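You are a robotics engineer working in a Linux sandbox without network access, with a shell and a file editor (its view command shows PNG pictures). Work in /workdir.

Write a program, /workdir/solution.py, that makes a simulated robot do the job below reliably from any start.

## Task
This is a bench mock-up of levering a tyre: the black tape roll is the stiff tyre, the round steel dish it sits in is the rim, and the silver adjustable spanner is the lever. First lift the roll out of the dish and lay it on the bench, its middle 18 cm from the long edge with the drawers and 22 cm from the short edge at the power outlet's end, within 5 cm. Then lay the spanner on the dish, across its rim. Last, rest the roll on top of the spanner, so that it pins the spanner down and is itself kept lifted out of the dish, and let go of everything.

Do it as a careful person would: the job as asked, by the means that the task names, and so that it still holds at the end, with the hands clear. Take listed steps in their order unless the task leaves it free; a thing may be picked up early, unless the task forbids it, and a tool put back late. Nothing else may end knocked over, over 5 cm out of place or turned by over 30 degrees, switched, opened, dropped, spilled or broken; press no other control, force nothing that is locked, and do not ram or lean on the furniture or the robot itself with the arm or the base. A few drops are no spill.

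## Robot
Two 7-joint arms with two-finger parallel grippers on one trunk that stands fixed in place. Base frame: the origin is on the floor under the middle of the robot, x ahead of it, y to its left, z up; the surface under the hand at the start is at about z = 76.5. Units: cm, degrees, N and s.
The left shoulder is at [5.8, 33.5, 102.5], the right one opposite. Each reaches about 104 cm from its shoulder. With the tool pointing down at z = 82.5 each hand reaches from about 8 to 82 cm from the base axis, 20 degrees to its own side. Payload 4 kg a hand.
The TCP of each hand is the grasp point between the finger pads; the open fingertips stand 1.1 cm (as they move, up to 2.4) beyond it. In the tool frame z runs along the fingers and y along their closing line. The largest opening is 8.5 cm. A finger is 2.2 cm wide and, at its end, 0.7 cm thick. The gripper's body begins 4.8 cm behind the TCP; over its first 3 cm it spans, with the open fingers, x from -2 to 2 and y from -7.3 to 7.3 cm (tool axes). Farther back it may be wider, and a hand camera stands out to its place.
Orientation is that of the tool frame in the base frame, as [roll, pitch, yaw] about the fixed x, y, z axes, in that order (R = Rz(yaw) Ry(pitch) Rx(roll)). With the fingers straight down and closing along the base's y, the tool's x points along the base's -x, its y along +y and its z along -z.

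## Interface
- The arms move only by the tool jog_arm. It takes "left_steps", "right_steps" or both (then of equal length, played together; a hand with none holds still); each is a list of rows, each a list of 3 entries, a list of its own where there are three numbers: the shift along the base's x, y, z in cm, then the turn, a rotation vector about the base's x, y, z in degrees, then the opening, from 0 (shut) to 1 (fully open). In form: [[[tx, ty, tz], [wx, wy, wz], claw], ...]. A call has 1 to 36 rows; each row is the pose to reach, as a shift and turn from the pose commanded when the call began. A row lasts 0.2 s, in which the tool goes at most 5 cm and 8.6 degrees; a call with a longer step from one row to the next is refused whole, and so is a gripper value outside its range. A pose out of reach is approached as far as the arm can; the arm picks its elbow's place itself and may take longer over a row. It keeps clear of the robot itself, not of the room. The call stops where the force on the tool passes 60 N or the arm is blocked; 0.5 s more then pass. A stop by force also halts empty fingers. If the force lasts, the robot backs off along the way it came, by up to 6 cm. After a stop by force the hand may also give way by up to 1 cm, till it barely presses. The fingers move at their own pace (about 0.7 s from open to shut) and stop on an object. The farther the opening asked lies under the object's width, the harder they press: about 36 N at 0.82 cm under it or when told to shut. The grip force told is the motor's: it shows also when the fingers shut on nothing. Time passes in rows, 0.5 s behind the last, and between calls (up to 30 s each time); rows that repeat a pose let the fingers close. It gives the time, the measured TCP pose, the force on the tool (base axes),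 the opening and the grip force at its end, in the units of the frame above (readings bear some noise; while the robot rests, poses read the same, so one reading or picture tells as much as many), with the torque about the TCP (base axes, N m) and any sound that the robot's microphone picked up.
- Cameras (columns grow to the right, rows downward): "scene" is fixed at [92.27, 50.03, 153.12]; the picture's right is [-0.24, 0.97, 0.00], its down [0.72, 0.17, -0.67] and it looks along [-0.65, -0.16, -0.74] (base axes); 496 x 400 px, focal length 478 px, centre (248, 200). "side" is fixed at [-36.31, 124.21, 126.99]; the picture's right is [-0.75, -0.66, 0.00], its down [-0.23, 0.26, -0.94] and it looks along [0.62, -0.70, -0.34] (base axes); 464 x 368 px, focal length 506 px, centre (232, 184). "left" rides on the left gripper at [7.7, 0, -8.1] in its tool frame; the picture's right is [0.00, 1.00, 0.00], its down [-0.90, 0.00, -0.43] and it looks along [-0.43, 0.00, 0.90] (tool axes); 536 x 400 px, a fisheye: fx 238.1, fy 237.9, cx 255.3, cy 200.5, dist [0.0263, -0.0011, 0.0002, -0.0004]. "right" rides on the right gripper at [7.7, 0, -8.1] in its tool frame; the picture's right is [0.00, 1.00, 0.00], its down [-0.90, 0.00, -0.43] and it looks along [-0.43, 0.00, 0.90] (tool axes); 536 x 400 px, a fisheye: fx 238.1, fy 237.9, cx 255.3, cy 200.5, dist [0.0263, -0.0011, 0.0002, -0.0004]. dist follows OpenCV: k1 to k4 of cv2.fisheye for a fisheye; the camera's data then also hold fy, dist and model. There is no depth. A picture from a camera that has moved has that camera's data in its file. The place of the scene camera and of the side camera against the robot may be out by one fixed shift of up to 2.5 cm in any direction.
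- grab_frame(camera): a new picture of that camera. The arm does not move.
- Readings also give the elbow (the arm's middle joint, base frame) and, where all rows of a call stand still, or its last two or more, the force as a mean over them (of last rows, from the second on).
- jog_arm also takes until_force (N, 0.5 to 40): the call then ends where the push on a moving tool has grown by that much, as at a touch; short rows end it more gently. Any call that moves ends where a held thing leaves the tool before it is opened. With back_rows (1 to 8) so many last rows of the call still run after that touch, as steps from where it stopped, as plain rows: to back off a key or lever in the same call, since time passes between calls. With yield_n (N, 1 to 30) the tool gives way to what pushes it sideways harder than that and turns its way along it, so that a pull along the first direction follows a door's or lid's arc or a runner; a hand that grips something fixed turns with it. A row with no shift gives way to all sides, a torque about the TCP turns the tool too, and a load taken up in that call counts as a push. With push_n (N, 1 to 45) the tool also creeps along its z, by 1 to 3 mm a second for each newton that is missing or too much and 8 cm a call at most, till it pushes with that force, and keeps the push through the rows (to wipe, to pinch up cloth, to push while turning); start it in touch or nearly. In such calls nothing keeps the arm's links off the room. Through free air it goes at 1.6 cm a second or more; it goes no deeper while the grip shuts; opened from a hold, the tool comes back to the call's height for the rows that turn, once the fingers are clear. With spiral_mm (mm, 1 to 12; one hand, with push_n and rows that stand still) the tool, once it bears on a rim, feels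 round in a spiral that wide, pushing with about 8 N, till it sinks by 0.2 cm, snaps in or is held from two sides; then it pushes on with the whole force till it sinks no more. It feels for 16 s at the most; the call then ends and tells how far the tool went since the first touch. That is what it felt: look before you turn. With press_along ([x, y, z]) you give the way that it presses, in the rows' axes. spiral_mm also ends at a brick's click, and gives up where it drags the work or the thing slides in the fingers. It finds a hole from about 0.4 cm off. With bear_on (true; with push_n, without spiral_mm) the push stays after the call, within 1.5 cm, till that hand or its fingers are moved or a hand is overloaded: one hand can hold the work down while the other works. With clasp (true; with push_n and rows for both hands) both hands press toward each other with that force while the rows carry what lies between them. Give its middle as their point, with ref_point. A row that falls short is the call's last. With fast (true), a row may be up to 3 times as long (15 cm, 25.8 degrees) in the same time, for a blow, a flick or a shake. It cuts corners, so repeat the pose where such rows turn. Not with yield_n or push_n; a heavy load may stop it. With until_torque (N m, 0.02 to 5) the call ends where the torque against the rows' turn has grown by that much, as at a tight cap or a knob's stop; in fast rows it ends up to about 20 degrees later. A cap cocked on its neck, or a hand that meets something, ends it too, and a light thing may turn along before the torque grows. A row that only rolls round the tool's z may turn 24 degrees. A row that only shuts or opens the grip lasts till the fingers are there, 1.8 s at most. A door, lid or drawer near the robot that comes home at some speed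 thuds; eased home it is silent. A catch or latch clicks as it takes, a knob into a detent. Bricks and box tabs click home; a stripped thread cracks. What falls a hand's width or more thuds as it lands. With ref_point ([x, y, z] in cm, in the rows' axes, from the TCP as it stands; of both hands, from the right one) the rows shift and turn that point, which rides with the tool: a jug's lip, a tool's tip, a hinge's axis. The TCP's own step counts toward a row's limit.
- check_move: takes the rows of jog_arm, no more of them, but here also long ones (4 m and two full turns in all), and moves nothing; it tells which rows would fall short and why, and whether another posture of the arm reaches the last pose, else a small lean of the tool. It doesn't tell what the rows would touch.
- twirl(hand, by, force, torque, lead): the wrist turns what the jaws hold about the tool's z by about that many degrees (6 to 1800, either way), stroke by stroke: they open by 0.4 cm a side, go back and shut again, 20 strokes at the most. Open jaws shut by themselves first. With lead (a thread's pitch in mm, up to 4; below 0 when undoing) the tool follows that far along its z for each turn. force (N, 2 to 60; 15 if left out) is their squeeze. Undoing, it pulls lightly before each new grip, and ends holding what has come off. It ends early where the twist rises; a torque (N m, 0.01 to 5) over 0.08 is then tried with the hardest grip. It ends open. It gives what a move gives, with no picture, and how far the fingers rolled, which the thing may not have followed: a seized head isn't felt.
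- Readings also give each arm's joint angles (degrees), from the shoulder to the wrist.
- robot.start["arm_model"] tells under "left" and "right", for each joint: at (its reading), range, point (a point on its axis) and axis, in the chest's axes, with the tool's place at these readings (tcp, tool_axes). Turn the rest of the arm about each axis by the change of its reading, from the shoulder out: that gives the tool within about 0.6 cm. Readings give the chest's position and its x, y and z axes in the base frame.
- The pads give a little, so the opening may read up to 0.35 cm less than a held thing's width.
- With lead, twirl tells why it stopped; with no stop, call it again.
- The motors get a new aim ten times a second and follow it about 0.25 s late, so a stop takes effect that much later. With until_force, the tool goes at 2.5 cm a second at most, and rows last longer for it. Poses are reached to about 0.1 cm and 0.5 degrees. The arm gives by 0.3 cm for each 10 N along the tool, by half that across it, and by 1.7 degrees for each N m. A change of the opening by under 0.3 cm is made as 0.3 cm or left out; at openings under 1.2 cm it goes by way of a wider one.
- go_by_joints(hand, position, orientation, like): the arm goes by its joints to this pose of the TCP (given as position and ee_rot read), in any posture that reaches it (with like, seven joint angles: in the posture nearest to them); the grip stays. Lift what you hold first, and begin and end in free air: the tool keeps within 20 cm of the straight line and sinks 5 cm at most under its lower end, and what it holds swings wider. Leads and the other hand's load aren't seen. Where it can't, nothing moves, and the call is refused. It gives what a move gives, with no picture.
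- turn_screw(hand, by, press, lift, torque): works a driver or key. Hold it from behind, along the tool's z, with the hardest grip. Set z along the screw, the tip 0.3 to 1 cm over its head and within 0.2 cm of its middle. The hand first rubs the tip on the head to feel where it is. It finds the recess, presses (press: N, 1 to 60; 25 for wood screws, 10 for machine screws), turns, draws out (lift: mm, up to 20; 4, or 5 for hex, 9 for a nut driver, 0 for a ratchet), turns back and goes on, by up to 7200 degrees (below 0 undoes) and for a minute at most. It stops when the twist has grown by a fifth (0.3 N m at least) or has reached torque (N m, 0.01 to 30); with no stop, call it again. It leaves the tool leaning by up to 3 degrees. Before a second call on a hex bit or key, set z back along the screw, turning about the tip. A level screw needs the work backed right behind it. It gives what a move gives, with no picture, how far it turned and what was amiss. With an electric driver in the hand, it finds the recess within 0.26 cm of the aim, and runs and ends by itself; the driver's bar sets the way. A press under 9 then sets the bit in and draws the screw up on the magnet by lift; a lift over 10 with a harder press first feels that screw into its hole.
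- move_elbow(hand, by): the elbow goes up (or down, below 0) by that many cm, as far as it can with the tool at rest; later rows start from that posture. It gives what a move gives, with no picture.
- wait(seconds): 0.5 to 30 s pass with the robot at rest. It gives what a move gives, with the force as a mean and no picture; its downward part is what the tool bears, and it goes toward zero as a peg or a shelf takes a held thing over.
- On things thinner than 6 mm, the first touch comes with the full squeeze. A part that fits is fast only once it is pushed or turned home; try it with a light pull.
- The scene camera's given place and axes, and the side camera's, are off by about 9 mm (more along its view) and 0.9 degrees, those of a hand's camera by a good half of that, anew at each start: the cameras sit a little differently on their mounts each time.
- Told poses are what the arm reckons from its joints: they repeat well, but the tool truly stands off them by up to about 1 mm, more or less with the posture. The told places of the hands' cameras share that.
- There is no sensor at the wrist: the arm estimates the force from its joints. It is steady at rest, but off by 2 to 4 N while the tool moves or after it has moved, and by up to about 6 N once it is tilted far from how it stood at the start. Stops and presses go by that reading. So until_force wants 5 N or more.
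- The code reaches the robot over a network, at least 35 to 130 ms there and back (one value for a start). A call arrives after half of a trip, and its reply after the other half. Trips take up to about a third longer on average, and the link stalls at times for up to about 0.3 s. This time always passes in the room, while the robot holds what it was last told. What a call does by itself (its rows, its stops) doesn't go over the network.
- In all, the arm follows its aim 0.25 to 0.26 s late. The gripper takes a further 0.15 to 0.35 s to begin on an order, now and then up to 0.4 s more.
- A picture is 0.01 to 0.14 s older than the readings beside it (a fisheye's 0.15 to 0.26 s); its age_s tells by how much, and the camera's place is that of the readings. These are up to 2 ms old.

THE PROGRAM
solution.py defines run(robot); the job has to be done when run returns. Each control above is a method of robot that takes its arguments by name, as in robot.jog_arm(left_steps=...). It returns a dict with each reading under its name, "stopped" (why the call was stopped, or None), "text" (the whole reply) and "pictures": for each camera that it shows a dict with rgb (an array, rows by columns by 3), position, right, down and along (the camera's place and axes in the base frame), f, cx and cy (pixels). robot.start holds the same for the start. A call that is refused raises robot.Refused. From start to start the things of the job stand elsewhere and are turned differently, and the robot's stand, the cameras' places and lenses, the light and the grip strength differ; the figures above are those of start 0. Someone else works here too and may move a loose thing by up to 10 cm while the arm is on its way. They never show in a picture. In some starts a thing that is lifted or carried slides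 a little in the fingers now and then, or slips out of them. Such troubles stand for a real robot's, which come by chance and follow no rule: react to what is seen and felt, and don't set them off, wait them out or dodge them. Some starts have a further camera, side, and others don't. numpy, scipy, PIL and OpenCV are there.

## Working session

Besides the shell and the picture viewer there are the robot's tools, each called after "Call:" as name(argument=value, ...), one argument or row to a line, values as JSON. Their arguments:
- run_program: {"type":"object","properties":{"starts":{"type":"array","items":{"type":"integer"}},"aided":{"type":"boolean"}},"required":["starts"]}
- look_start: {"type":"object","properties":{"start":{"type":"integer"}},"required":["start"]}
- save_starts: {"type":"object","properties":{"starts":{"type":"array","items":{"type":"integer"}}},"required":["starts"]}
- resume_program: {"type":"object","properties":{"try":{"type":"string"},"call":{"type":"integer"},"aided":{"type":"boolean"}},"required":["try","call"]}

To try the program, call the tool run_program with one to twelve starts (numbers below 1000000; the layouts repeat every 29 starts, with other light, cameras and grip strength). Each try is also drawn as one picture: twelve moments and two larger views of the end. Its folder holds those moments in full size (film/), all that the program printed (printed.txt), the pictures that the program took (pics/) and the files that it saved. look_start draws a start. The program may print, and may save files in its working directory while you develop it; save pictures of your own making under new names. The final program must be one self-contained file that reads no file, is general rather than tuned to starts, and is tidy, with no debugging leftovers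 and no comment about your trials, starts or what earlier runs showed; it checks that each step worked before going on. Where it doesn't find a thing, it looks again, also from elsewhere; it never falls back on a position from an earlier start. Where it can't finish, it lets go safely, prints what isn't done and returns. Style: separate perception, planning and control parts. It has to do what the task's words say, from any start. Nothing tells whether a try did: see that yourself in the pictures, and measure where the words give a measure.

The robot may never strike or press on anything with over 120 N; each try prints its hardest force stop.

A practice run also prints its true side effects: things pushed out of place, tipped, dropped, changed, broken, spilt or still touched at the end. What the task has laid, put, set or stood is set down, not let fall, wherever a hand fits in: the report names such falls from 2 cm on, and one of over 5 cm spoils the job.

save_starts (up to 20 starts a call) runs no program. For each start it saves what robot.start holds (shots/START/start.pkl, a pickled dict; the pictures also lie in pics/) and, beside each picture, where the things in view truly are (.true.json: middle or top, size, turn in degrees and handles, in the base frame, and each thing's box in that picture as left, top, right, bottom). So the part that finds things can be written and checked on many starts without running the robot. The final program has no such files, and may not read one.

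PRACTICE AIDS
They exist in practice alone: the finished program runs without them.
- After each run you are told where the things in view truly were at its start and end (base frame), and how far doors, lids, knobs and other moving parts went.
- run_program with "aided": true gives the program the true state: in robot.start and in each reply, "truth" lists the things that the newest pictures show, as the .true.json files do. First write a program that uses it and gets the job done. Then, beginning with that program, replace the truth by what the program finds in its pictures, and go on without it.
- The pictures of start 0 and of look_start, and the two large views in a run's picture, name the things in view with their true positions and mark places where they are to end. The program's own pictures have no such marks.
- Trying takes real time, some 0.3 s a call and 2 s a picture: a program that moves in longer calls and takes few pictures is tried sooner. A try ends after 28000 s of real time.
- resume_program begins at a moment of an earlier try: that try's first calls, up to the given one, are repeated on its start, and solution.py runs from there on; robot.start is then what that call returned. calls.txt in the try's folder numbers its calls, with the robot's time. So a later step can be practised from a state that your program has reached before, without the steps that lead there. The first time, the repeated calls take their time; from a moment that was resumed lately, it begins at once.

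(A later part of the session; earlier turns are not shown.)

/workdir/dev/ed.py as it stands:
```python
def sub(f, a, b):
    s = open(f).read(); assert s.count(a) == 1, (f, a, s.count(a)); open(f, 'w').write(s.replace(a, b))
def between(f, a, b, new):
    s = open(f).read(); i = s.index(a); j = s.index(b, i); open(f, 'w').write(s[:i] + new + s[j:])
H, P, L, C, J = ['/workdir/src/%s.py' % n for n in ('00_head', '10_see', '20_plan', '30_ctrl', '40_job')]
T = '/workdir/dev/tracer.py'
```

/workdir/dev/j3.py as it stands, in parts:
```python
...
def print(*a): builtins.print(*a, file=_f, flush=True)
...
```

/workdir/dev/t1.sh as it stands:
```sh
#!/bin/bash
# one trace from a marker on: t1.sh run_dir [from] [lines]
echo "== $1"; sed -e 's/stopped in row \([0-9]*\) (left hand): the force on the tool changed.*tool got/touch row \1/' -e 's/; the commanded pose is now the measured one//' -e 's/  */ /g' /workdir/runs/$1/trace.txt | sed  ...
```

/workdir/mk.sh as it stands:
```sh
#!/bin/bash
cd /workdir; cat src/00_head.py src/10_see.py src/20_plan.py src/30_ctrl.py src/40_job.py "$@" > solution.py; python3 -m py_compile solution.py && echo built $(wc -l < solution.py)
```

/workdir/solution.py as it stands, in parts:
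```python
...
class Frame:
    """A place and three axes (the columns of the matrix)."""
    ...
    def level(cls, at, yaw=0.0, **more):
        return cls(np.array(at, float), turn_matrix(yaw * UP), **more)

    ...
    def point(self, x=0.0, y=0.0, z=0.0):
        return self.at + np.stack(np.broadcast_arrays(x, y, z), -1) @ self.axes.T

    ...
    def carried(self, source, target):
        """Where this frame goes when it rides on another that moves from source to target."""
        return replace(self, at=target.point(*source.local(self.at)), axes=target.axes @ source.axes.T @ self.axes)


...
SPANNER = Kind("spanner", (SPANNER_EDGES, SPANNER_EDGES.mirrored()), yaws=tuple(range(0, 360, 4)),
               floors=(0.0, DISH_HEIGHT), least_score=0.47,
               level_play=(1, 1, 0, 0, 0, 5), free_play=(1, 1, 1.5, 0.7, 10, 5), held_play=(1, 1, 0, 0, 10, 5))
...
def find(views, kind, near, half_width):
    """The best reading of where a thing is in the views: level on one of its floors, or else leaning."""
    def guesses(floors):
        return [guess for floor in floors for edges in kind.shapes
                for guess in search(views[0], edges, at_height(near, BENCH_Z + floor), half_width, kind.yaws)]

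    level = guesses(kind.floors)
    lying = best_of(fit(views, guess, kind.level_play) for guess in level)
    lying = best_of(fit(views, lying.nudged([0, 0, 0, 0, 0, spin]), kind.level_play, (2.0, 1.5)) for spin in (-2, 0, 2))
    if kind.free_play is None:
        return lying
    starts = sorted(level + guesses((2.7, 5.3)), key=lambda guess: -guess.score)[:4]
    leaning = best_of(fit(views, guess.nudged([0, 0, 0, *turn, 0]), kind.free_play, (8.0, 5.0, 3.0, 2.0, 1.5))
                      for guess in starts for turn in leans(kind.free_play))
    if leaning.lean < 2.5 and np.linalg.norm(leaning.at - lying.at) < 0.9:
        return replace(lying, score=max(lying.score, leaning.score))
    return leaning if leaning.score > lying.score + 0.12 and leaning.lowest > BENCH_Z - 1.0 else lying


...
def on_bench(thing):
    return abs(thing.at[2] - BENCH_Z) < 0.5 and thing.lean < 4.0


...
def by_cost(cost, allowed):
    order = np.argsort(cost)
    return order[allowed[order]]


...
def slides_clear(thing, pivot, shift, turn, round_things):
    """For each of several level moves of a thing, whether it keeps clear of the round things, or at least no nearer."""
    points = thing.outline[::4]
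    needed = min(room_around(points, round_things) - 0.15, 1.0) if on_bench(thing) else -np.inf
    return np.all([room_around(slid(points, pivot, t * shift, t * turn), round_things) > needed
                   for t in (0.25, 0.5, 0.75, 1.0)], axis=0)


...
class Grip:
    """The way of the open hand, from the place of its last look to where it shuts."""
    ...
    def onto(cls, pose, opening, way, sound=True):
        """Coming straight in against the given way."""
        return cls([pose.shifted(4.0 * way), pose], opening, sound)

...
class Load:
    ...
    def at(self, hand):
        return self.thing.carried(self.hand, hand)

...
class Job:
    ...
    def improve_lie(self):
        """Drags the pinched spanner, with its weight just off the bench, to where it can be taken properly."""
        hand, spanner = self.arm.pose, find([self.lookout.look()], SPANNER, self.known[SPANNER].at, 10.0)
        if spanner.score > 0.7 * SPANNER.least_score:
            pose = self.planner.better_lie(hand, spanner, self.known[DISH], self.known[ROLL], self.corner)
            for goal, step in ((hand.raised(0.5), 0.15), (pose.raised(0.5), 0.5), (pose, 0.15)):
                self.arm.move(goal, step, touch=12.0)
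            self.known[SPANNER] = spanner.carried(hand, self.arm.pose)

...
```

Call:
run_program(
  starts=[0,9,20,13,10,11,1,21,15,2],
  aided=true,
)

```text
start 0: the program ran to its end; ended at 528 s after 257 calls; force stops 0; side effects: none; picture: runs/031_start0/film.png
truly, at the start (base frame, cm): gaffer tape roll middle [44.0, 43.0, 79.1], turned -90.0 degrees; workbench front top [36.0, 69.0, 76.5], turned -90.0 degrees; adjustable spanner middle [38.1, 66.9, 77.3], turned -146.0 degrees; steel parts dish middle [44.0, 43.0, 78.6], turned -90.0 degrees; medium lag bolt middle [57.0, 52.7, 77.3], turned -90.0 degrees; short lag bolt middle [61.5, 54.2, 77.3], turned -90.0 degrees; grey thermometer trigger middle [54.9, 78.7, 78.6], slid to -0.0 (shut 0.0, open 0.7); infrared thermometer middle [56.1, 77.2, 78.6], turned 180.0 degrees; impact socket middle [68.0, 68.0, 78.4], turned -90.0 degrees; impact socket middle [66.5, 74.0, 78.5], turned -90.0 degrees; flat washer middle [68.5, 48.0, 76.6], turned -90.0 degrees; middle bench drawer middle [38.2, 69.5, 65.5], slid to 0.0 (shut 0.0, open 32.0); flat washer middle [69.3, 43.8, 76.6], turned -90.0 degrees; wood chip middle [74.0, 66.5, 76.6], turned 53.0 degrees; flat washer middle [68.5, 39.6, 76.6], turned -90.0 degrees; wood chip middle [75.0, 80.0, 77.8], turned 50.0 degrees
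truly, at the end (base frame, cm): gaffer tape roll middle [43.5, 44.2, 83.0], turned -86.0 degrees; workbench front top [36.0, 69.0, 76.5], turned -90.0 degrees; adjustable spanner middle [43.8, 44.5, 81.4], turned -164.0 degrees; steel parts dish middle [43.2, 44.3, 78.6], turned -72.0 degrees; medium lag bolt middle [57.0, 52.7, 77.3], turned -90.0 degrees; short lag bolt middle [61.5, 54.2, 77.3], turned -90.0 degrees; flat washer middle [68.5, 39.6, 76.6], turned -90.0 degrees; right bench drawer middle [38.2, 27.7, 65.5], slid to 0.0 (shut 0.0, open 32.0); flat washer middle [69.3, 43.8, 76.6], turned -90.0 degrees; flat washer middle [68.5, 48.0, 76.6], turned -90.0 degrees; battery charger middle [75.0, 21.0, 81.8], turned -90.0 degrees
truly, parts that move: grey thermometer trigger slides from 0 (shut) to 7 (open) mm: -0 at the start, -0 to -0 on the way, -0 at the end; middle bench drawer slides from 0 (shut) to 320 (open) mm: 0 at the start, 0 to 0 on the way, 0 at the end; right bench drawer slides from 0 (shut) to 320 (open) mm: 0 at the start, 0 to 0 on the way, 0 at the end
Setback: the dish is no longer where it was.
Done.

start 9: the program ran to its end; ended at 326 s after 164 calls; force stops 0; side effects: none; picture: runs/031_start9/film.png
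truly, at the start (base frame, cm): gaffer tape roll middle [44.0, 43.0, 79.1], turned -90.0 degrees; workbench front top [36.0, 69.0, 76.5], turned -90.0 degrees; adjustable spanner middle [26.3, 52.4, 77.3], turned 81.0 degrees; steel parts dish middle [44.0, 43.0, 78.6], turned -90.0 degrees; medium lag bolt middle [57.0, 52.7, 77.3], turned -90.0 degrees; short lag bolt middle [61.5, 54.2, 77.3], turned -90.0 degrees; flat washer middle [68.5, 48.0, 76.6], turned -90.0 degrees; impact socket middle [68.0, 68.0, 78.4], turned -90.0 degrees; grey thermometer trigger middle [54.9, 78.7, 78.6], slid to -0.0 (shut 0.0, open 0.7); flat washer middle [69.3, 43.8, 76.6], turned -90.0 degrees; infrared thermometer middle [56.1, 77.2, 78.6], turned 180.0 degrees; impact socket middle [66.5, 74.0, 78.5], turned -90.0 degrees; flat washer middle [68.5, 39.6, 76.6], turned -90.0 degrees; wood chip middle [74.0, 66.5, 76.6], turned 53.0 degrees; middle bench drawer middle [38.2, 69.5, 65.5], slid to 0.0 (shut 0.0, open 32.0); battery pack middle [83.9, 44.2, 78.9], turned 70.0 degrees
truly, at the end (base frame, cm): gaffer tape roll middle [44.2, 42.7, 83.0], turned -91.0 degrees; workbench front top [36.0, 69.0, 76.5], turned -90.0 degrees; adjustable spanner middle [43.8, 42.5, 81.4], turned 15.0 degrees; steel parts dish middle [44.0, 42.8, 78.6], turned -91.0 degrees; medium lag bolt middle [57.0, 52.7, 77.3], turned -90.0 degrees; short lag bolt middle [61.7, 54.2, 77.3], turned -88.0 degrees; flat washer middle [68.5, 48.0, 76.6], turned -90.0 degrees; flat washer middle [69.3, 43.8, 76.6], turned -90.0 degrees; flat washer middle [68.5, 39.6, 76.6], turned -90.0 degrees; grey thermometer trigger middle [54.9, 78.7, 78.6], slid to -0.0 (shut 0.0, open 0.7); infrared thermometer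 middle [56.1, 77.2, 78.6], turned 180.0 degrees; impact socket middle [68.0, 68.0, 78.4], turned -90.0 degrees; impact socket middle [66.5, 74.0, 78.5], turned -90.0 degrees
truly, parts that move: grey thermometer trigger slides from 0 (shut) to 7 (open) mm: -0 at the start, -0 to -0 on the way, -0 at the end; middle bench drawer slides from 0 (shut) to 320 (open) mm: 0 at the start, 0 to 0 on the way, 0 at the end; right bench drawer slides from 0 (shut) to 320 (open) mm: 0 at the start, 0 to 0 on the way, 0 at the end
Done.

start 20: the program ran to its end; ended at 329 s after 162 calls; force stops 0; side effects: none; picture: runs/031_start20/film.png
truly, at the start (base frame, cm): gaffer tape roll middle [44.0, 43.0, 79.1], turned -90.0 degrees; workbench front top [36.0, 69.0, 76.5], turned -90.0 degrees; adjustable spanner middle [32.3, 71.1, 77.3], turned 90.0 degrees; steel parts dish middle [44.0, 43.0, 78.6], turned -90.0 degrees; medium lag bolt middle [57.0, 52.7, 77.3], turned -90.0 degrees; short lag bolt middle [61.5, 54.2, 77.3], turned -90.0 degrees; grey thermometer trigger middle [54.9, 78.7, 78.6], slid to -0.0 (shut 0.0, open 0.7); infrared thermometer middle [56.1, 77.2, 78.6], turned 180.0 degrees; impact socket middle [68.0, 68.0, 78.4], turned -90.0 degrees; flat washer middle [68.5, 48.0, 76.6], turned -90.0 degrees; impact socket middle [66.5, 74.0, 78.5], turned -90.0 degrees; flat washer middle [69.3, 43.8, 76.6], turned -90.0 degrees; flat washer middle [68.5, 39.6, 76.6], turned -90.0 degrees; middle bench drawer middle [38.2, 69.5, 65.5], slid to 0.0 (shut 0.0, open 32.0)
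truly, at the end (base frame, cm): gaffer tape roll middle [44.1, 43.0, 83.0], turned -91.0 degrees; workbench front top [36.0, 69.0, 76.5], turned -90.0 degrees; adjustable spanner middle [43.7, 42.8, 81.4], turned 13.0 degrees; steel parts dish middle [44.0, 43.0, 78.6], turned -90.0 degrees; medium lag bolt middle [57.0, 52.7, 77.3], turned -90.0 degrees; short lag bolt middle [61.5, 54.2, 77.3], turned -90.0 degrees; flat washer middle [68.5, 48.0, 76.6], turned -90.0 degrees; flat washer middle [69.3, 43.8, 76.6], turned -90.0 degrees; flat washer middle [68.5, 39.6, 76.6], turned -90.0 degrees; right bench drawer middle [38.2, 27.7, 65.5], slid to 0.0 (shut 0.0, open 32.0); middle bench drawer middle [38.2, 69.5, 65.5], slid to 0.0 (shut 0.0, open 32.0); grey thermometer trigger middle [54.9, 78.7, 78.6], slid to -0.0 (shut 0.0, open 0.7); infrared thermometer middle [56.1, 77.2, 78.6], turned 180.0 degrees; impact socket middle [68.0, 68.0, 78.4], turned -90.0 degrees; impact socket middle [66.5, 74.0, 78.5], turned -90.0 degrees
truly, parts that move: grey thermometer trigger slides from 0 (shut) to 7 (open) mm: -0 at the start, -0 to -0 on the way, -0 at the end; middle bench drawer slides from 0 (shut) to 320 (open) mm: 0 at the start, 0 to 0 on the way, 0 at the end; right bench drawer slides from 0 (shut) to 320 (open) mm: 0 at the start, 0 to 0 on the way, 0 at the end
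Done.

start 13: the program ran to its end; ended at 298 s after 157 calls; force stops 0; side effects: none; picture: runs/031_start13/film.png
truly, at the start (base frame, cm): gaffer tape roll middle [65.1, -4.2, 79.1], turned -135.0 degrees; workbench front top [77.8, 19.8, 76.5], turned -135.0 degrees; adjustable spanner middle [75.6, 28.8, 77.3], turned -159.0 degrees; steel parts dish middle [65.1, -4.2, 78.6], turned -135.0 degrees; battery charger middle [71.4, -41.7, 81.8], turned -135.0 degrees; right bench drawer middle [50.1, -10.9, 65.5], slid to 0.0 (shut 0.0, open 32.0); flat washer middle [80.0, -24.0, 76.6], turned -135.0 degrees; medium lag bolt middle [81.1, -6.5, 77.3], turned -135.0 degrees; flat washer middle [83.5, -21.6, 76.6], turned -135.0 degrees; short lag bolt middle [85.3, -8.7, 77.3], turned -135.0 degrees; flat washer middle [85.9, -18.0, 76.6], turned -135.0 degrees
truly, at the end (base frame, cm): gaffer tape roll middle [65.1, -4.4, 83.0], turned -138.0 degrees; workbench front top [77.8, 19.8, 76.5], turned -135.0 degrees; adjustable spanner middle [65.5, -4.4, 81.4], turned 148.0 degrees; steel parts dish middle [65.0, -4.3, 78.6], turned -135.0 degrees; medium lag bolt middle [81.1, -6.5, 77.3], turned -135.0 degrees; short lag bolt middle [85.3, -8.7, 77.3], turned -135.0 degrees; flat washer middle [80.0, -24.0, 76.6], turned -135.0 degrees; flat washer middle [83.5, -21.6, 76.6], turned -135.0 degrees; flat washer middle [85.9, -18.0, 76.6], turned -135.0 degrees; battery charger plug middle [69.5, -61.0, 82.9], turned -135.0 degrees; battery charger middle [71.4, -41.7, 81.8], turned -135.0 degrees; battery charger cord middle [69.1, -55.6, 77.3]
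truly, parts that move: right bench drawer slides from 0 (shut) to 320 (open) mm: 0 at the start, 0 to 0 on the way, 0 at the end; middle bench drawer slides from 0 (shut) to 320 (open) mm: 0 at the start, 0 to 0 on the way, 0 at the end; grey thermometer trigger slides from 0 (shut) to 7 (open) mm: -0 at the start, -0 to -0 on the way, -0 at the end; left bench drawer slides from 0 (shut) to 320 (open) mm: 0 at the start, 0 to 0 on the way, 0 at the end
Setback: the arm stopped in row 7 (left hand): the held thing left the tool.
Done.

start 10: the program ran to its end; ended at 300 s after 157 calls; force stops 0; side effects: none; picture: runs/031_start10/film.png
truly, at the start (base frame, cm): gaffer tape roll middle [68.6, -0.7, 79.1], turned -135.0 degrees; workbench front top [81.3, 23.4, 76.5], turned -135.0 degrees; adjustable spanner middle [72.8, 27.0, 77.3], turned -128.0 degrees; steel parts dish middle [68.6, -0.7, 78.6], turned -135.0 degrees; right bench drawer middle [53.7, -7.4, 65.5], slid to 0.0 (shut 0.0, open 32.0); medium lag bolt middle [84.7, -3.0, 77.3], turned -135.0 degrees; flat washer middle [83.5, -20.4, 76.6], turned -135.0 degrees; battery charger middle [75.0, -38.2, 81.8], turned -135.0 degrees; flat washer middle [87.0, -18.0, 76.6], turned -135.0 degrees; short lag bolt middle [88.9, -5.2, 77.3], turned -135.0 degrees; flat washer middle [89.5, -14.5, 76.6], turned -135.0 degrees
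truly, at the end (base frame, cm): gaffer tape roll middle [68.8, -1.1, 83.0], turned -134.0 degrees; workbench front top [81.3, 23.4, 76.5], turned -135.0 degrees; adjustable spanner middle [69.2, -1.2, 81.4], turned 151.0 degrees; steel parts dish middle [68.6, -0.7, 78.6], turned -135.0 degrees; medium lag bolt middle [84.7, -3.0, 77.3], turned -135.0 degrees; short lag bolt middle [88.9, -5.2, 77.3], turned -135.0 degrees; flat washer middle [83.5, -20.4, 76.6], turned -135.0 degrees; right bench drawer middle [53.7, -7.4, 65.5], slid to 0.0 (shut 0.0, open 32.0); flat washer middle [87.0, -18.0, 76.6], turned -135.0 degrees; flat washer middle [89.5, -14.5, 76.6], turned -135.0 degrees; battery charger middle [75.0, -38.2, 81.8], turned -135.0 degrees; battery charger plug middle [73.1, -57.5, 82.9], turned -135.0 degrees; battery charger cord middle [72.7, -52.1, 77.3]
truly, parts that move: right bench drawer slides from 0 (shut) to 320 (open) mm: 0 at the start, 0 to 0 on the way, 0 at the end; middle bench drawer slides from 0 (shut) to 320 (open) mm: 0 at the start, 0 to 0 on the way, 0 at the end; grey thermometer trigger slides from 0 (shut) to 7 (open) mm: -0 at the start, -0 to -0 on the way, -0 at the end
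Done.

start 11: the program ran to its end; ended at 306 s after 153 calls; force stops 0; side effects: none; picture: runs/031_start11/film.png
truly, at the start (base frame, cm): gaffer tape roll middle [68.6, -0.7, 79.1], turned -135.0 degrees; workbench front top [81.3, 23.4, 76.5], turned -135.0 degrees; adjustable spanner middle [78.8, 23.4, 77.3], turned -35.0 degrees; steel parts dish middle [68.6, -0.7, 78.6], turned -135.0 degrees; right bench drawer middle [53.7, -7.4, 65.5], slid to 0.0 (shut 0.0, open 32.0)
truly, at the end (base frame, cm): gaffer tape roll middle [71.8, -0.1, 83.0], turned -130.0 degrees; workbench front top [81.3, 23.4, 76.5], turned -135.0 degrees; adjustable spanner middle [71.3, 0.1, 81.4], turned -26.0 degrees; steel parts dish middle [71.6, -0.1, 78.6], turned -115.0 degrees; medium lag bolt middle [84.7, -3.0, 77.3], turned -135.0 degrees; short lag bolt middle [88.9, -5.2, 77.3], turned -135.0 degrees; flat washer middle [89.5, -14.5, 76.6], turned -135.0 degrees; grey thermometer trigger middle [101.5, 16.9, 78.6], slid to -0.0 (shut 0.0, open 0.7); flat washer middle [87.0, -18.0, 76.6], turned -135.0 degrees; infrared thermometer middle [101.3, 15.0, 78.6], turned 135.0 degrees; flat washer middle [83.5, -20.4, 76.6], turned -135.0 degrees; impact socket middle [103.2, 0.0, 78.4], turned -135.0 degrees; battery charger plug middle [73.1, -57.5, 82.9], turned -135.0 degrees; impact socket middle [106.4, 5.3, 78.5], turned -135.0 degrees; battery charger cord middle [72.7, -52.1, 77.3]
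truly, parts that move: right bench drawer slides from 0 (shut) to 320 (open) mm: 0 at the start, 0 to 0 on the way, 0 at the end; middle bench drawer slides from 0 (shut) to 320 (open) mm: 0 at the start, 0 to 0 on the way, 0 at the end; grey thermometer trigger slides from 0 (shut) to 7 (open) mm: -0 at the start, -0 to -0 on the way, -0 at the end
Setback: the spanner met nothing to rest on.
Done.

start 1: the program ran to its end; ended at 297 s after 154 calls; force stops 0; side effects: none; picture: runs/031_start1/film.png
truly, at the start (base frame, cm): gaffer tape roll middle [72.1, 2.8, 79.1], turned -135.0 degrees; workbench front top [84.8, 26.9, 76.5], turned -135.0 degrees; adjustable spanner middle [80.7, 24.6, 77.3], turned -34.0 degrees; steel parts dish middle [72.1, 2.8, 78.6], turned -135.0 degrees; right bench drawer middle [57.2, -3.9, 65.5], slid to 0.0 (shut 0.0, open 32.0); battery charger middle [78.5, -34.6, 81.8], turned -135.0 degrees; flat washer middle [87.0, -16.9, 76.6], turned -135.0 degrees; medium lag bolt middle [88.2, 0.5, 77.3], turned -135.0 degrees; flat washer middle [90.6, -14.5, 76.6], turned -135.0 degrees
truly, at the end (base frame, cm): gaffer tape roll middle [71.8, 2.8, 83.0], turned -127.0 degrees; workbench front top [84.8, 26.9, 76.5], turned -135.0 degrees; adjustable spanner middle [71.6, 3.0, 81.4], turned -24.0 degrees; steel parts dish middle [72.2, 2.9, 78.6], turned -135.0 degrees; medium lag bolt middle [88.2, 0.5, 77.3], turned -135.0 degrees; short lag bolt middle [92.4, -1.6, 77.3], turned -135.0 degrees; flat washer middle [93.0, -10.9, 76.6], turned -135.0 degrees; flat washer middle [90.6, -14.5, 76.6], turned -135.0 degrees; flat washer middle [87.0, -16.9, 76.6], turned -135.0 degrees; right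 bench drawer middle [57.2, -3.9, 65.5], slid to 0.0 (shut 0.0, open 32.0); middle bench drawer middle [86.7, 25.7, 65.5], slid to 0.0 (shut 0.0, open 32.0); grey thermometer trigger middle [105.0, 20.4, 78.6], slid to -0.0 (shut 0.0, open 0.7); infrared thermometer middle [104.9, 18.5, 78.6], turned 135.0 degrees; impact socket middle [106.8, 3.6, 78.4], turned -135.0 degrees; battery charger plug middle [76.6, -53.9, 82.9], turned -135.0 degrees; impact socket middle [110.0, 8.9, 78.5], turned -135.0 degrees
truly, parts that move: right bench drawer slides from 0 (shut) to 320 (open) mm: 0 at the start, 0 to 0 on the way, 0 at the end; middle bench drawer slides from 0 (shut) to 320 (open) mm: 0 at the start, 0 to 0 on the way, 0 at the end; grey thermometer trigger slides from 0 (shut) to 7 (open) mm: -0 at the start, -0 to -0 on the way, -0 at the end
Done.

start 21: the program ran to its end; ended at 303 s after 154 calls; force stops 0; side effects: none; picture: runs/031_start21/film.png
truly, at the start (base frame, cm): gaffer tape roll middle [72.1, 2.8, 79.1], turned -135.0 degrees; workbench front top [84.8, 26.9, 76.5], turned -135.0 degrees; adjustable spanner middle [83.2, 30.8, 77.3], turned -147.0 degrees; steel parts dish middle [72.1, 2.8, 78.6], turned -135.0 degrees; right bench drawer middle [57.2, -3.9, 65.5], slid to 0.0 (shut 0.0, open 32.0); battery charger middle [78.5, -34.6, 81.8], turned -135.0 degrees; flat washer middle [87.0, -16.9, 76.6], turned -135.0 degrees; medium lag bolt middle [88.2, 0.5, 77.3], turned -135.0 degrees
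truly, at the end (base frame, cm): gaffer tape roll middle [72.3, 2.6, 83.0], turned -139.0 degrees; workbench front top [84.8, 26.9, 76.5], turned -135.0 degrees; adjustable spanner middle [72.8, 2.7, 81.4], turned 157.0 degrees; steel parts dish middle [72.1, 2.8, 78.6], turned -135.0 degrees; medium lag bolt middle [88.2, 0.5, 77.3], turned -135.0 degrees; short lag bolt middle [92.4, -1.6, 77.3], turned -135.0 degrees; flat washer middle [93.0, -10.9, 76.6], turned -135.0 degrees; flat washer middle [90.6, -14.5, 76.6], turned -135.0 degrees; flat washer middle [87.0, -16.9, 76.6], turned -135.0 degrees; middle bench drawer middle [86.7, 25.7, 65.5], slid to 0.0 (shut 0.0, open 32.0); grey thermometer trigger middle [105.0, 20.4, 78.6], slid to -0.0 (shut 0.0, open 0.7); right bench drawer middle [57.2, -3.9, 65.5], slid to 0.0 (shut 0.0, open 32.0); infrared thermometer middle [104.9, 18.5, 78.6], turned 135.0 degrees; impact socket middle [106.8, 3.6, 78.4], turned -135.0 degrees; battery charger plug middle [76.6, -53.9, 82.9], turned -135.0 degrees; impact socket middle [110.0, 8.9, 78.5], turned -135.0 degrees
truly, parts that move: right bench drawer slides from 0 (shut) to 320 (open) mm: 0 at the start, 0 to 0 on the way, 0 at the end; middle bench drawer slides from 0 (shut) to 320 (open) mm: 0 at the start, 0 to 0 on the way, 0 at the end; grey thermometer trigger slides from 0 (shut) to 7 (open) mm: -0 at the start, -0 to -0 on the way, -0 at the end
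Setback: the spanner met nothing to rest on.
Done.

start 15: the program ran to its end; ended at 294 s after 162 calls; force stops 0; side effects: none; picture: runs/031_start15/film.png
truly, at the start (base frame, cm): gaffer tape roll middle [72.1, 2.8, 79.1], turned -135.0 degrees; workbench front top [84.8, 26.9, 76.5], turned -135.0 degrees; adjustable spanner middle [81.2, 17.5, 77.3], turned -18.0 degrees; steel parts dish middle [72.1, 2.8, 78.6], turned -135.0 degrees; battery charger middle [78.5, -34.6, 81.8], turned -135.0 degrees; right bench drawer middle [57.2, -3.9, 65.5], slid to 0.0 (shut 0.0, open 32.0); flat washer middle [87.0, -16.9, 76.6], turned -135.0 degrees; battery charger cord middle [76.2, -48.5, 77.3]
truly, at the end (base frame, cm): gaffer tape roll middle [72.0, 2.2, 83.0], turned -136.0 degrees; workbench front top [84.8, 26.9, 76.5], turned -135.0 degrees; adjustable spanner middle [71.6, 2.6, 81.4], turned -25.0 degrees; steel parts dish middle [72.1, 2.8, 78.6], turned -135.0 degrees; medium lag bolt middle [88.2, 0.5, 77.3], turned -135.0 degrees; short lag bolt middle [92.4, -1.6, 77.3], turned -135.0 degrees; flat washer middle [87.0, -16.9, 76.6], turned -135.0 degrees; flat washer middle [90.6, -14.5, 76.6], turned -135.0 degrees; flat washer middle [93.0, -10.9, 76.6], turned -135.0 degrees; battery charger middle [78.5, -34.6, 81.8], turned -135.0 degrees; battery charger plug middle [76.6, -53.9, 82.9], turned -135.0 degrees
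truly, parts that move: right bench drawer slides from 0 (shut) to 320 (open) mm: 0 at the start, 0 to 0 on the way, 0 at the end; middle bench drawer slides from 0 (shut) to 320 (open) mm: 0 at the start, 0 to 0 on the way, 0 at the end; grey thermometer trigger slides from 0 (shut) to 7 (open) mm: -0 at the start, -0 to -0 on the way, -0 at the end
Done.

start 2: the program ran to its end; ended at 282 s after 154 calls; force stops 0; side effects: none; picture: runs/031_start2/film.png
truly, at the start (base frame, cm): gaffer tape roll middle [68.6, -0.7, 79.1], turned -135.0 degrees; workbench front top [81.3, 23.4, 76.5], turned -135.0 degrees; adjustable spanner middle [79.0, 27.4, 77.3], turned -51.0 degrees; steel parts dish middle [68.6, -0.7, 78.6], turned -135.0 degrees; right bench drawer middle [53.7, -7.4, 65.5], slid to 0.0 (shut 0.0, open 32.0)
truly, at the end (base frame, cm): gaffer tape roll middle [68.8, -0.9, 83.0], turned -139.0 degrees; workbench front top [81.3, 23.4, 76.5], turned -135.0 degrees; adjustable spanner middle [68.3, -0.6, 81.4], turned -28.0 degrees; steel parts dish middle [68.6, -0.7, 78.6], turned -135.0 degrees; medium lag bolt middle [84.7, -3.0, 77.3], turned -135.0 degrees; short lag bolt middle [88.9, -5.2, 77.3], turned -135.0 degrees; flat washer middle [89.5, -14.5, 76.6], turned -135.0 degrees; flat washer middle [87.0, -18.0, 76.6], turned -135.0 degrees; flat washer middle [83.5, -20.4, 76.6], turned -135.0 degrees; grey thermometer trigger middle [101.5, 16.9, 78.6], slid to -0.0 (shut 0.0, open 0.7); battery charger plug middle [73.1, -57.5, 82.9], turned -135.0 degrees; infrared thermometer middle [101.3, 15.0, 78.6], turned 135.0 degrees; impact socket middle [103.2, 0.0, 78.4], turned -135.0 degrees; impact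 socket middle [106.4, 5.3, 78.5], turned -135.0 degrees; battery charger cord middle [72.7, -52.1, 77.3]
truly, parts that move: right bench drawer slides from 0 (shut) to 320 (open) mm: 0 at the start, 0 to 0 on the way, 0 at the end; middle bench drawer slides from 0 (shut) to 320 (open) mm: 0 at the start, 0 to 0 on the way, 0 at the end; grey thermometer trigger slides from 0 (shut) to 7 (open) mm: -0 at the start, -0 to -0 on the way, -0 at the end; left bench drawer slides from 0 (shut) to 320 (open) mm: 0 at the start, 0 to 0 on the way, 0 at the end
Done.
```

```bash
cd /workdir && grep -h "locate spanner" runs/031*/trace.txt | grep -v ' t0 pic' | sed 's/  */ /g' | cut -c1-130; dev/t1.sh 031_start0 FORCED 60 | grep -v '^still spanner True' | head -40; dev/t1.sh 031_start11 'locate spanner' 24 | grep -v '^still spanner True'
```

```text
t190 locate spanner <[31.89 38.41 76.5 ] y-173.9 l0.0 s0.41> TRUE [32.1, 38.5, 79.8] y-174.0 t16 pic 27
t204 locate spanner <[32.1 38.61 78.99] y-173.9 l11.3 s0.51> TRUE [32.1, 38.5, 79.8] y-174.0 t16 pic 30
t233 locate spanner <[31.24 39.84 76.5 ] y162.2 l0.0 s0.43> TRUE [31.6, 40.0, 79.5] y163.0 t15 pic 33
t271 locate spanner <[31.46 39.94 78.77] y162.2 l13.8 s0.55> TRUE [31.5, 39.9, 79.5] y162.0 t15 pic 38
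t182 locate spanner <[60.88 8.17 79.03] y-27.8 l16.1 s0.61> TRUE [60.5, 8.2, 80.0] y-27.0 t15 pic 26
t195 locate spanner <[60.85 8.2 79.13] y-27.7 l15.6 s0.59> TRUE [60.5, 8.2, 80.0] y-27.0 t15 pic 29
t182 locate spanner <[59.07 3.86 79.13] y144.6 l14.0 s0.59> TRUE [58.8, 4.2, 80.2] y144.0 t17 pic 26
t194 locate spanner <[59.16 3.89 79.61] y145.3 l15.7 s0.61> TRUE [58.8, 4.2, 80.2] y144.0 t17 pic 29
t192 locate spanner <[64.75 6.46 80.73] y-27.5 l17.5 s0.68> TRUE [64.7, 6.1, 81.6] y-27.0 t18 pic 29
t202 locate spanner <[64.53 6.35 81.03] y-26.5 l17.1 s0.66> TRUE [64.7, 6.1, 81.6] y-27.0 t18 pic 32
t243 locate spanner <[71.65 2.83 80.7 ] y-25.1 l0.0 s0.82> TRUE [71.6, 2.7, 81.4] y-25.0 t1 pic 40
t171 locate spanner <[59.73 4.29 79.58] y-28.6 l17.7 s0.66> TRUE [59.3, 4.1, 80.3] y-28.0 t17 pic 26
t183 locate spanner <[59.72 4.25 79.53] y-28.1 l17.5 s0.65> TRUE [59.3, 4.1, 80.3] y-28.0 t17 pic 29
t219 locate spanner <[37.27 41.11 80.39] y15.7 l13.5 s0.68> TRUE [37.5, 41.3, 81.2] y15.0 t15 pic 29
t228 locate spanner <[37.27 41.08 79.62] y15.7 l8.8 s0.58> TRUE [37.5, 41.3, 81.2] y15.0 t15 pic 32
t213 locate spanner <[51.28 44.56 80.41] y15.9 l21.4 s0.53> TRUE [51.8, 44.6, 81.1] y17.0 t23 pic 29
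t223 locate spanner <[51.27 44.58 80.4 ] y15.9 l21.4 s0.58> TRUE [51.8, 44.6, 81.1] y17.0 t23 pic 32
== 031_start0
FORCED LEAN lean 6.50
t190 locate spanner <[31.89 38.41 76.5 ] y-173.9 l0.0 s0.41> TRUE [32.1, 38.5, 79.8] y-174.0 t16 pic 27
t198 locate dish <[43.9 43.09 76.5 ] y0.0 l0.0 s0.63> TRUE [44.0, 43.0, 78.6] y-90.0 t0 pic 28
t204 locate spanner <[32.1 38.61 78.99] y-173.9 l11.3 s0.51> TRUE [32.1, 38.5, 79.8] y-174.0 t16 pic 30
grip <[37.54 39.17 82.23] [-12. 11. 4.]> o4.8 False local [-6. -0. 2.1] skew -18.32
shut 2.21 36.00 [0.08 0.04 0.04]
t233 locate spanner <[31.24 39.84 76.5 ] y162.2 l0.0 s0.43> TRUE [31.6, 40.0, 79.5] y163.0 t15 pic 33
grip <[31.81 39.66 78.95] [-18. -0. -0.]> o4.0 False local [-0.6 -0. 2.45] skew -0.00
shut 2.07 36.10 [0.02 0.02 0. ]
lie <[31.82 39.71 78.95] [-18. 0. 0.]> <[28.74 33.64 80.7 ] y89.2 l0.0 s0.64 M> TRUE [31.5, 39.9, 79.5] y162.0 t15 -> <[31.82 39.71 78.95] [-18. 0. 0.]>
drag <[28.75 33.62 80.74] y89.2 l0.2 s0.64 M> <[31.83 39.68 78.97] [-18. 0. -0.]> 2.07
t271 locate spanner <[31.46 39.94 78.77] y162.2 l13.8 s0.55> TRUE [31.5, 39.9, 79.5] y162.0 t15 pic 38
grip <[36.57 38.22 82.32] [135. -8. -7.]> o5.4 False local [-6.08 0.04 2.17] skew -27.11
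shut 2.24 36.00 [-0.01 0.03 -0.05]
t309 locate spanner <[33.41 41.84 76.5 ] y131.0 l0.0 s0.81> TRUE [33.6, 41.8, 77.3] y131.0 t0 pic 41
grip <[32.75 42.59 78.95] [-49. -0. -0.]> o3.2 True local [1. 0. 2.45] skew 0.00
shut 2.35 35.80 [0.04 0.06 0.02]
held <[33.47 41.96 81.94] y130.8 l1.0 s0.74> w 2.35 TRUE [33.6, 41.9, 82.7] y131.0 t0 pic 44
held <[33.46 41.96 81.94] y130.8 l1.0 s0.74> w 2.35 TRUE [33.6, 41.8, 82.7] y131.0 t0 pic 45
held <[44.49 43.16 81.95] y-165.8 l0.3 s0.68> w 2.35 TRUE [44.6, 43.2, 82.7] y-166.0 t1 pic 46
still dish False <[43.92 43.19 76.5 ] y0.0 l0.0 s0.13> <[42.83 44.32 76.5 ] y-2.0 l0.0 s0.74> TRUE [43.1, 44.2, 78.6] y-71.0 t0 pic 46
STOP touch row 31 <[32.84 42.7 78.97] [-49. -0. -1.]> 2.35
LET GO
t366 locate spanner <[33.54 41.9 76.5 ] y131.0 l0.0 s0.79> TRUE [33.7, 41.9, 77.3] y131.0 t0 pic 49
t370 locate dish <[43.13 44.39 76.5 ] y2.0 l0.0 s0.65> TRUE [43.2, 44.3, 78.6] y-72.0 t0 pic 50
t376 locate spanner <[33.53 41.89 76.5 ] y131.0 l0.0 s0.78> TRUE [33.7, 41.9, 77.3] y131.0 t0 pic 52
grip <[32.1 43.53 79.08] [-49. 8. -0.]> o3.2 False local [ 2.17 -0. 2.58] skew 0.00
shut 2.63 35.70 [0.03 0. 0.02]
lie <[32.1 43.58 79.1 ] [-49. 8. 0.]> <[33.53 42.06 76.5 ] y131.0 l0.0 s0.82> TRUE [33.7, 41.9, 77.3] y131.0 t0 -> <[32.27 34.65 79.1 ] [-89. 8. 0.]>
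drag <[32.41 32.53 76.53] y90.9 l0.1 s0.82> <[32.29 34.62 79.13] [-89. 8. 0.]> 2.63
t420 locate spanner <[32.25 32.39 76.5 ] y90.8 l0.0 s0.81> TRUE [32.5, 32.3, 77.3] y91.0 t0 pic 55
grip <[32.23 33.47 79.02] [-89. 4. -0.]> o4.0 True local [ 1.09 -0. 2.52] skew 0.00
shut 2.35 35.90 [ 0.01 -0.01 -0.02]
held <[32.33 32.57 82.12] y91.0 l0.4 s0.84> w 2.35 TRUE [32.4, 32.3, 82.8] y91.0 t0 pic 58
held <[36.99 36.83 82.06] y129.8 l0.4 s0.74> w 2.35 TRUE [37.1, 36.7, 82.7] y130.0 t0 pic 59
held <[43.59 44.5 81.91] y-163.1 l2.0 s0.73> w 2.35 TRUE [43.8, 44.5, 82.5] y-164.0 t1 pic 60
still dish True <[43.02 44.34 76.5 ] y2.0 l0.0 s0.69> <[43.02 44.34 76.5 ] y2.0 l0.0 s0.70> TRUE [43.2, 44.3, 78.6] y-72.0 t0 pic 60
STOP touch row 13 <[42.63 44.12 83.08] [16. 3. -0.]> 2.35
lower <[42.59 44.18 83.09] [16. 2. -0.]> [ 0.04 -0.06 -0.01] -0.60 -0.60 -0.50 w 2.35
== 031_start11
t115 locate spanner <[78.71 23.27 76.5 ] y-34.0 l0.0 s0.78> TRUE [78.8, 23.4, 77.3] y-35.0 t0 pic 17
t120 locate dish <[68.58 -0.99 76.5 ] y2.0 l0.0 s0.73> TRUE [68.5, -0.9, 78.6] y-135.0 t0 pic 18
t125 locate spanner <[78.77 23.23 76.5 ] y-33.7 l0.0 s0.73> TRUE [78.8, 23.4, 77.3] y-35.0 t0 pic 19
grip <[79.45 22.75 79.08] [-28. 8. -0.]> o4.2 True local [ 0.83 -0.02 2.58] skew 6.00
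shut 2.36 25.70 [-0.02 -0.01 0.01]
held <[78.63 23.35 81.95] y-32.2 l1.1 s0.67> w 2.36 TRUE [78.8, 23.2, 82.7] y-32.0 t0 pic 22
held <[63.77 1.64 81.76] y-31.9 l1.8 s0.70> w 2.36 TRUE [63.9, 1.5, 82.7] y-32.0 t1 pic 23
STOP touch row 30 <[79.5 22.87 79.11] [-29. 8. 0.]> 2.36
LET GO
t194 locate spanner <[78.78 23.1 76.5 ] y-31.1 l0.0 s0.76> TRUE [78.8, 23.2, 77.3] y-32.0 t0 pic 25
t199 locate dish <[71.7 -0.13 76.5 ] y0.0 l0.0 s0.77> TRUE [71.6, -0.1, 78.6] y-115.0 t0 pic 26
t202 locate spanner <[78.79 23.09 76.5 ] y-31.1 l0.0 s0.75> TRUE [78.8, 23.2, 77.3] y-32.0 t0 pic 27
grip <[78.56 23.23 79.19] [-31. 26. -0.]> o4.0 True local [-0.27 0. 2.69] skew 0.00
shut 2.09 25.10 [-0. 0.03 0.11]
held <[78.79 23.22 81.89] y-31.9 l0.3 s0.80> w 2.09 TRUE [78.9, 23.1, 82.6] y-32.0 t0 pic 30
held <[74.41 9.94 81.84] y-28.1 l0.4 s0.76> w 2.09 TRUE [74.5, 9.9, 82.7] y-28.0 t0 pic 31
held <[71.25 0.05 81.99] y-26.4 l0.4 s0.78> w 2.09 TRUE [71.3, 0.0, 82.8] y-27.0 t1 pic 32
still dish True <[71.56 -0.17 76.5 ] y0.0 l0.0 s0.61> <[71.34 -0.06 76.5 ] y0.0 l0.0 s0.54> TRUE [71.6, -0.1, 78.6] y-115.0 t0 pic 32
STOP touch row 13 <[71.09 0.32 83.43] [-26. 25. -0.]> 2.09
lower <[71.12 0.32 83.53] [-27. 25. 0.]> [-0.03 -0. -0.1 ] 0.20 0.70 -1.00 w 2.09
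```

```bash
cd /workdir/dev && python3 - <<'EOF'
from ed import *
sub(P,'leaning.score > lying.score + 0.12','leaning.score > 1.15 * lying.score')
sub(J,'if spanner.score > 0.7 * SPANNER.least_score:\n            pose = self.planner.better_lie','if spanner.score > 0.7 * SPANNER.least_score and on_bench(spanner):\n            pose = self.planner.better_lie')
EOF
cd .. && ./mk.sh && awk 'length>120{print FILENAME": "FNR": "length": "$0}' src/*.py; python3 - <<'EOF'
import ast,re
s=open('/workdir/solution.py').read(); t=ast.parse(s)
names=set()
for n in ast.walk(t):
    if isinstance(n,(ast.FunctionDef,ast.ClassDef)): names.add(n.name)
    if isinstance(n,ast.Name) and isinstance(n.ctx,ast.Store): names.add(n.id)
    if isinstance(n,ast.alias): names.add((n.asname or n.name).split('.')[0])
print([n for n in names if len(re.findall(r'\b%s\b'%n,s))<2])
EOF
python3 -m pyflakes solution.py 2>&1 | head
```

```text
built 1318
src/20_plan.py: 216: 121:             grips = (Grip.onto(Frame(at[i], axes[i]), opening, roll.axes[:, 2]) for opening in (4.0, 2.9) for i in order)
src/20_plan.py: 234: 122:         can_turn = np.ravel([slides_clear(spanner, spanner.point(station), np.zeros((len(skews), 3)), skews, (dish, roll))
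src/20_plan.py: 259: 123:         return next((hand.carried(pinch, Frame.level(pinch.at + shift[i], turn[i])) for i in by_cost(cost, allowed)), hand)
['__add__']
python3.13: No module named pyflakes
```

```bash
cd /workdir/dev && python3 - <<'EOF'
from ed import *
sub(L,'''            grips = (Grip.onto(Frame(at[i], axes[i]), opening, roll.axes[:, 2]) for opening in (4.0, 2.9) for i in order)
''','''            grips = (Grip.onto(Frame(at[i], axes[i]), opening, roll.axes[:, 2])
                     for opening in (4.0, 2.9) for i in order)
''')
sub(L,'''        can_turn = np.ravel([slides_clear(spanner, spanner.point(station), np.zeros((len(skews), 3)), skews, (dish, roll))
                             for station in stations])
''','''        no_shift = np.zeros((len(skews), 3))
        can_turn = np.ravel([slides_clear(spanner, spanner.point(x), no_shift, skews, (dish, roll)) for x in stations])
''')
sub(L,'''        return next((hand.carried(pinch, Frame.level(pinch.at + shift[i], turn[i])) for i in by_cost(cost, allowed)), hand)
''','''        moves = (Frame.level(pinch.at + shift[i], turn[i]) for i in by_cost(cost, allowed))
        return hand.carried(pinch, next(moves, pinch))
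''')
EOF
cd .. && ./mk.sh && awk 'length>120' solution.py; cp solution.py backup_v2.py; grep -n "truth\|open(" solution.py
```

```text
built 1320
```

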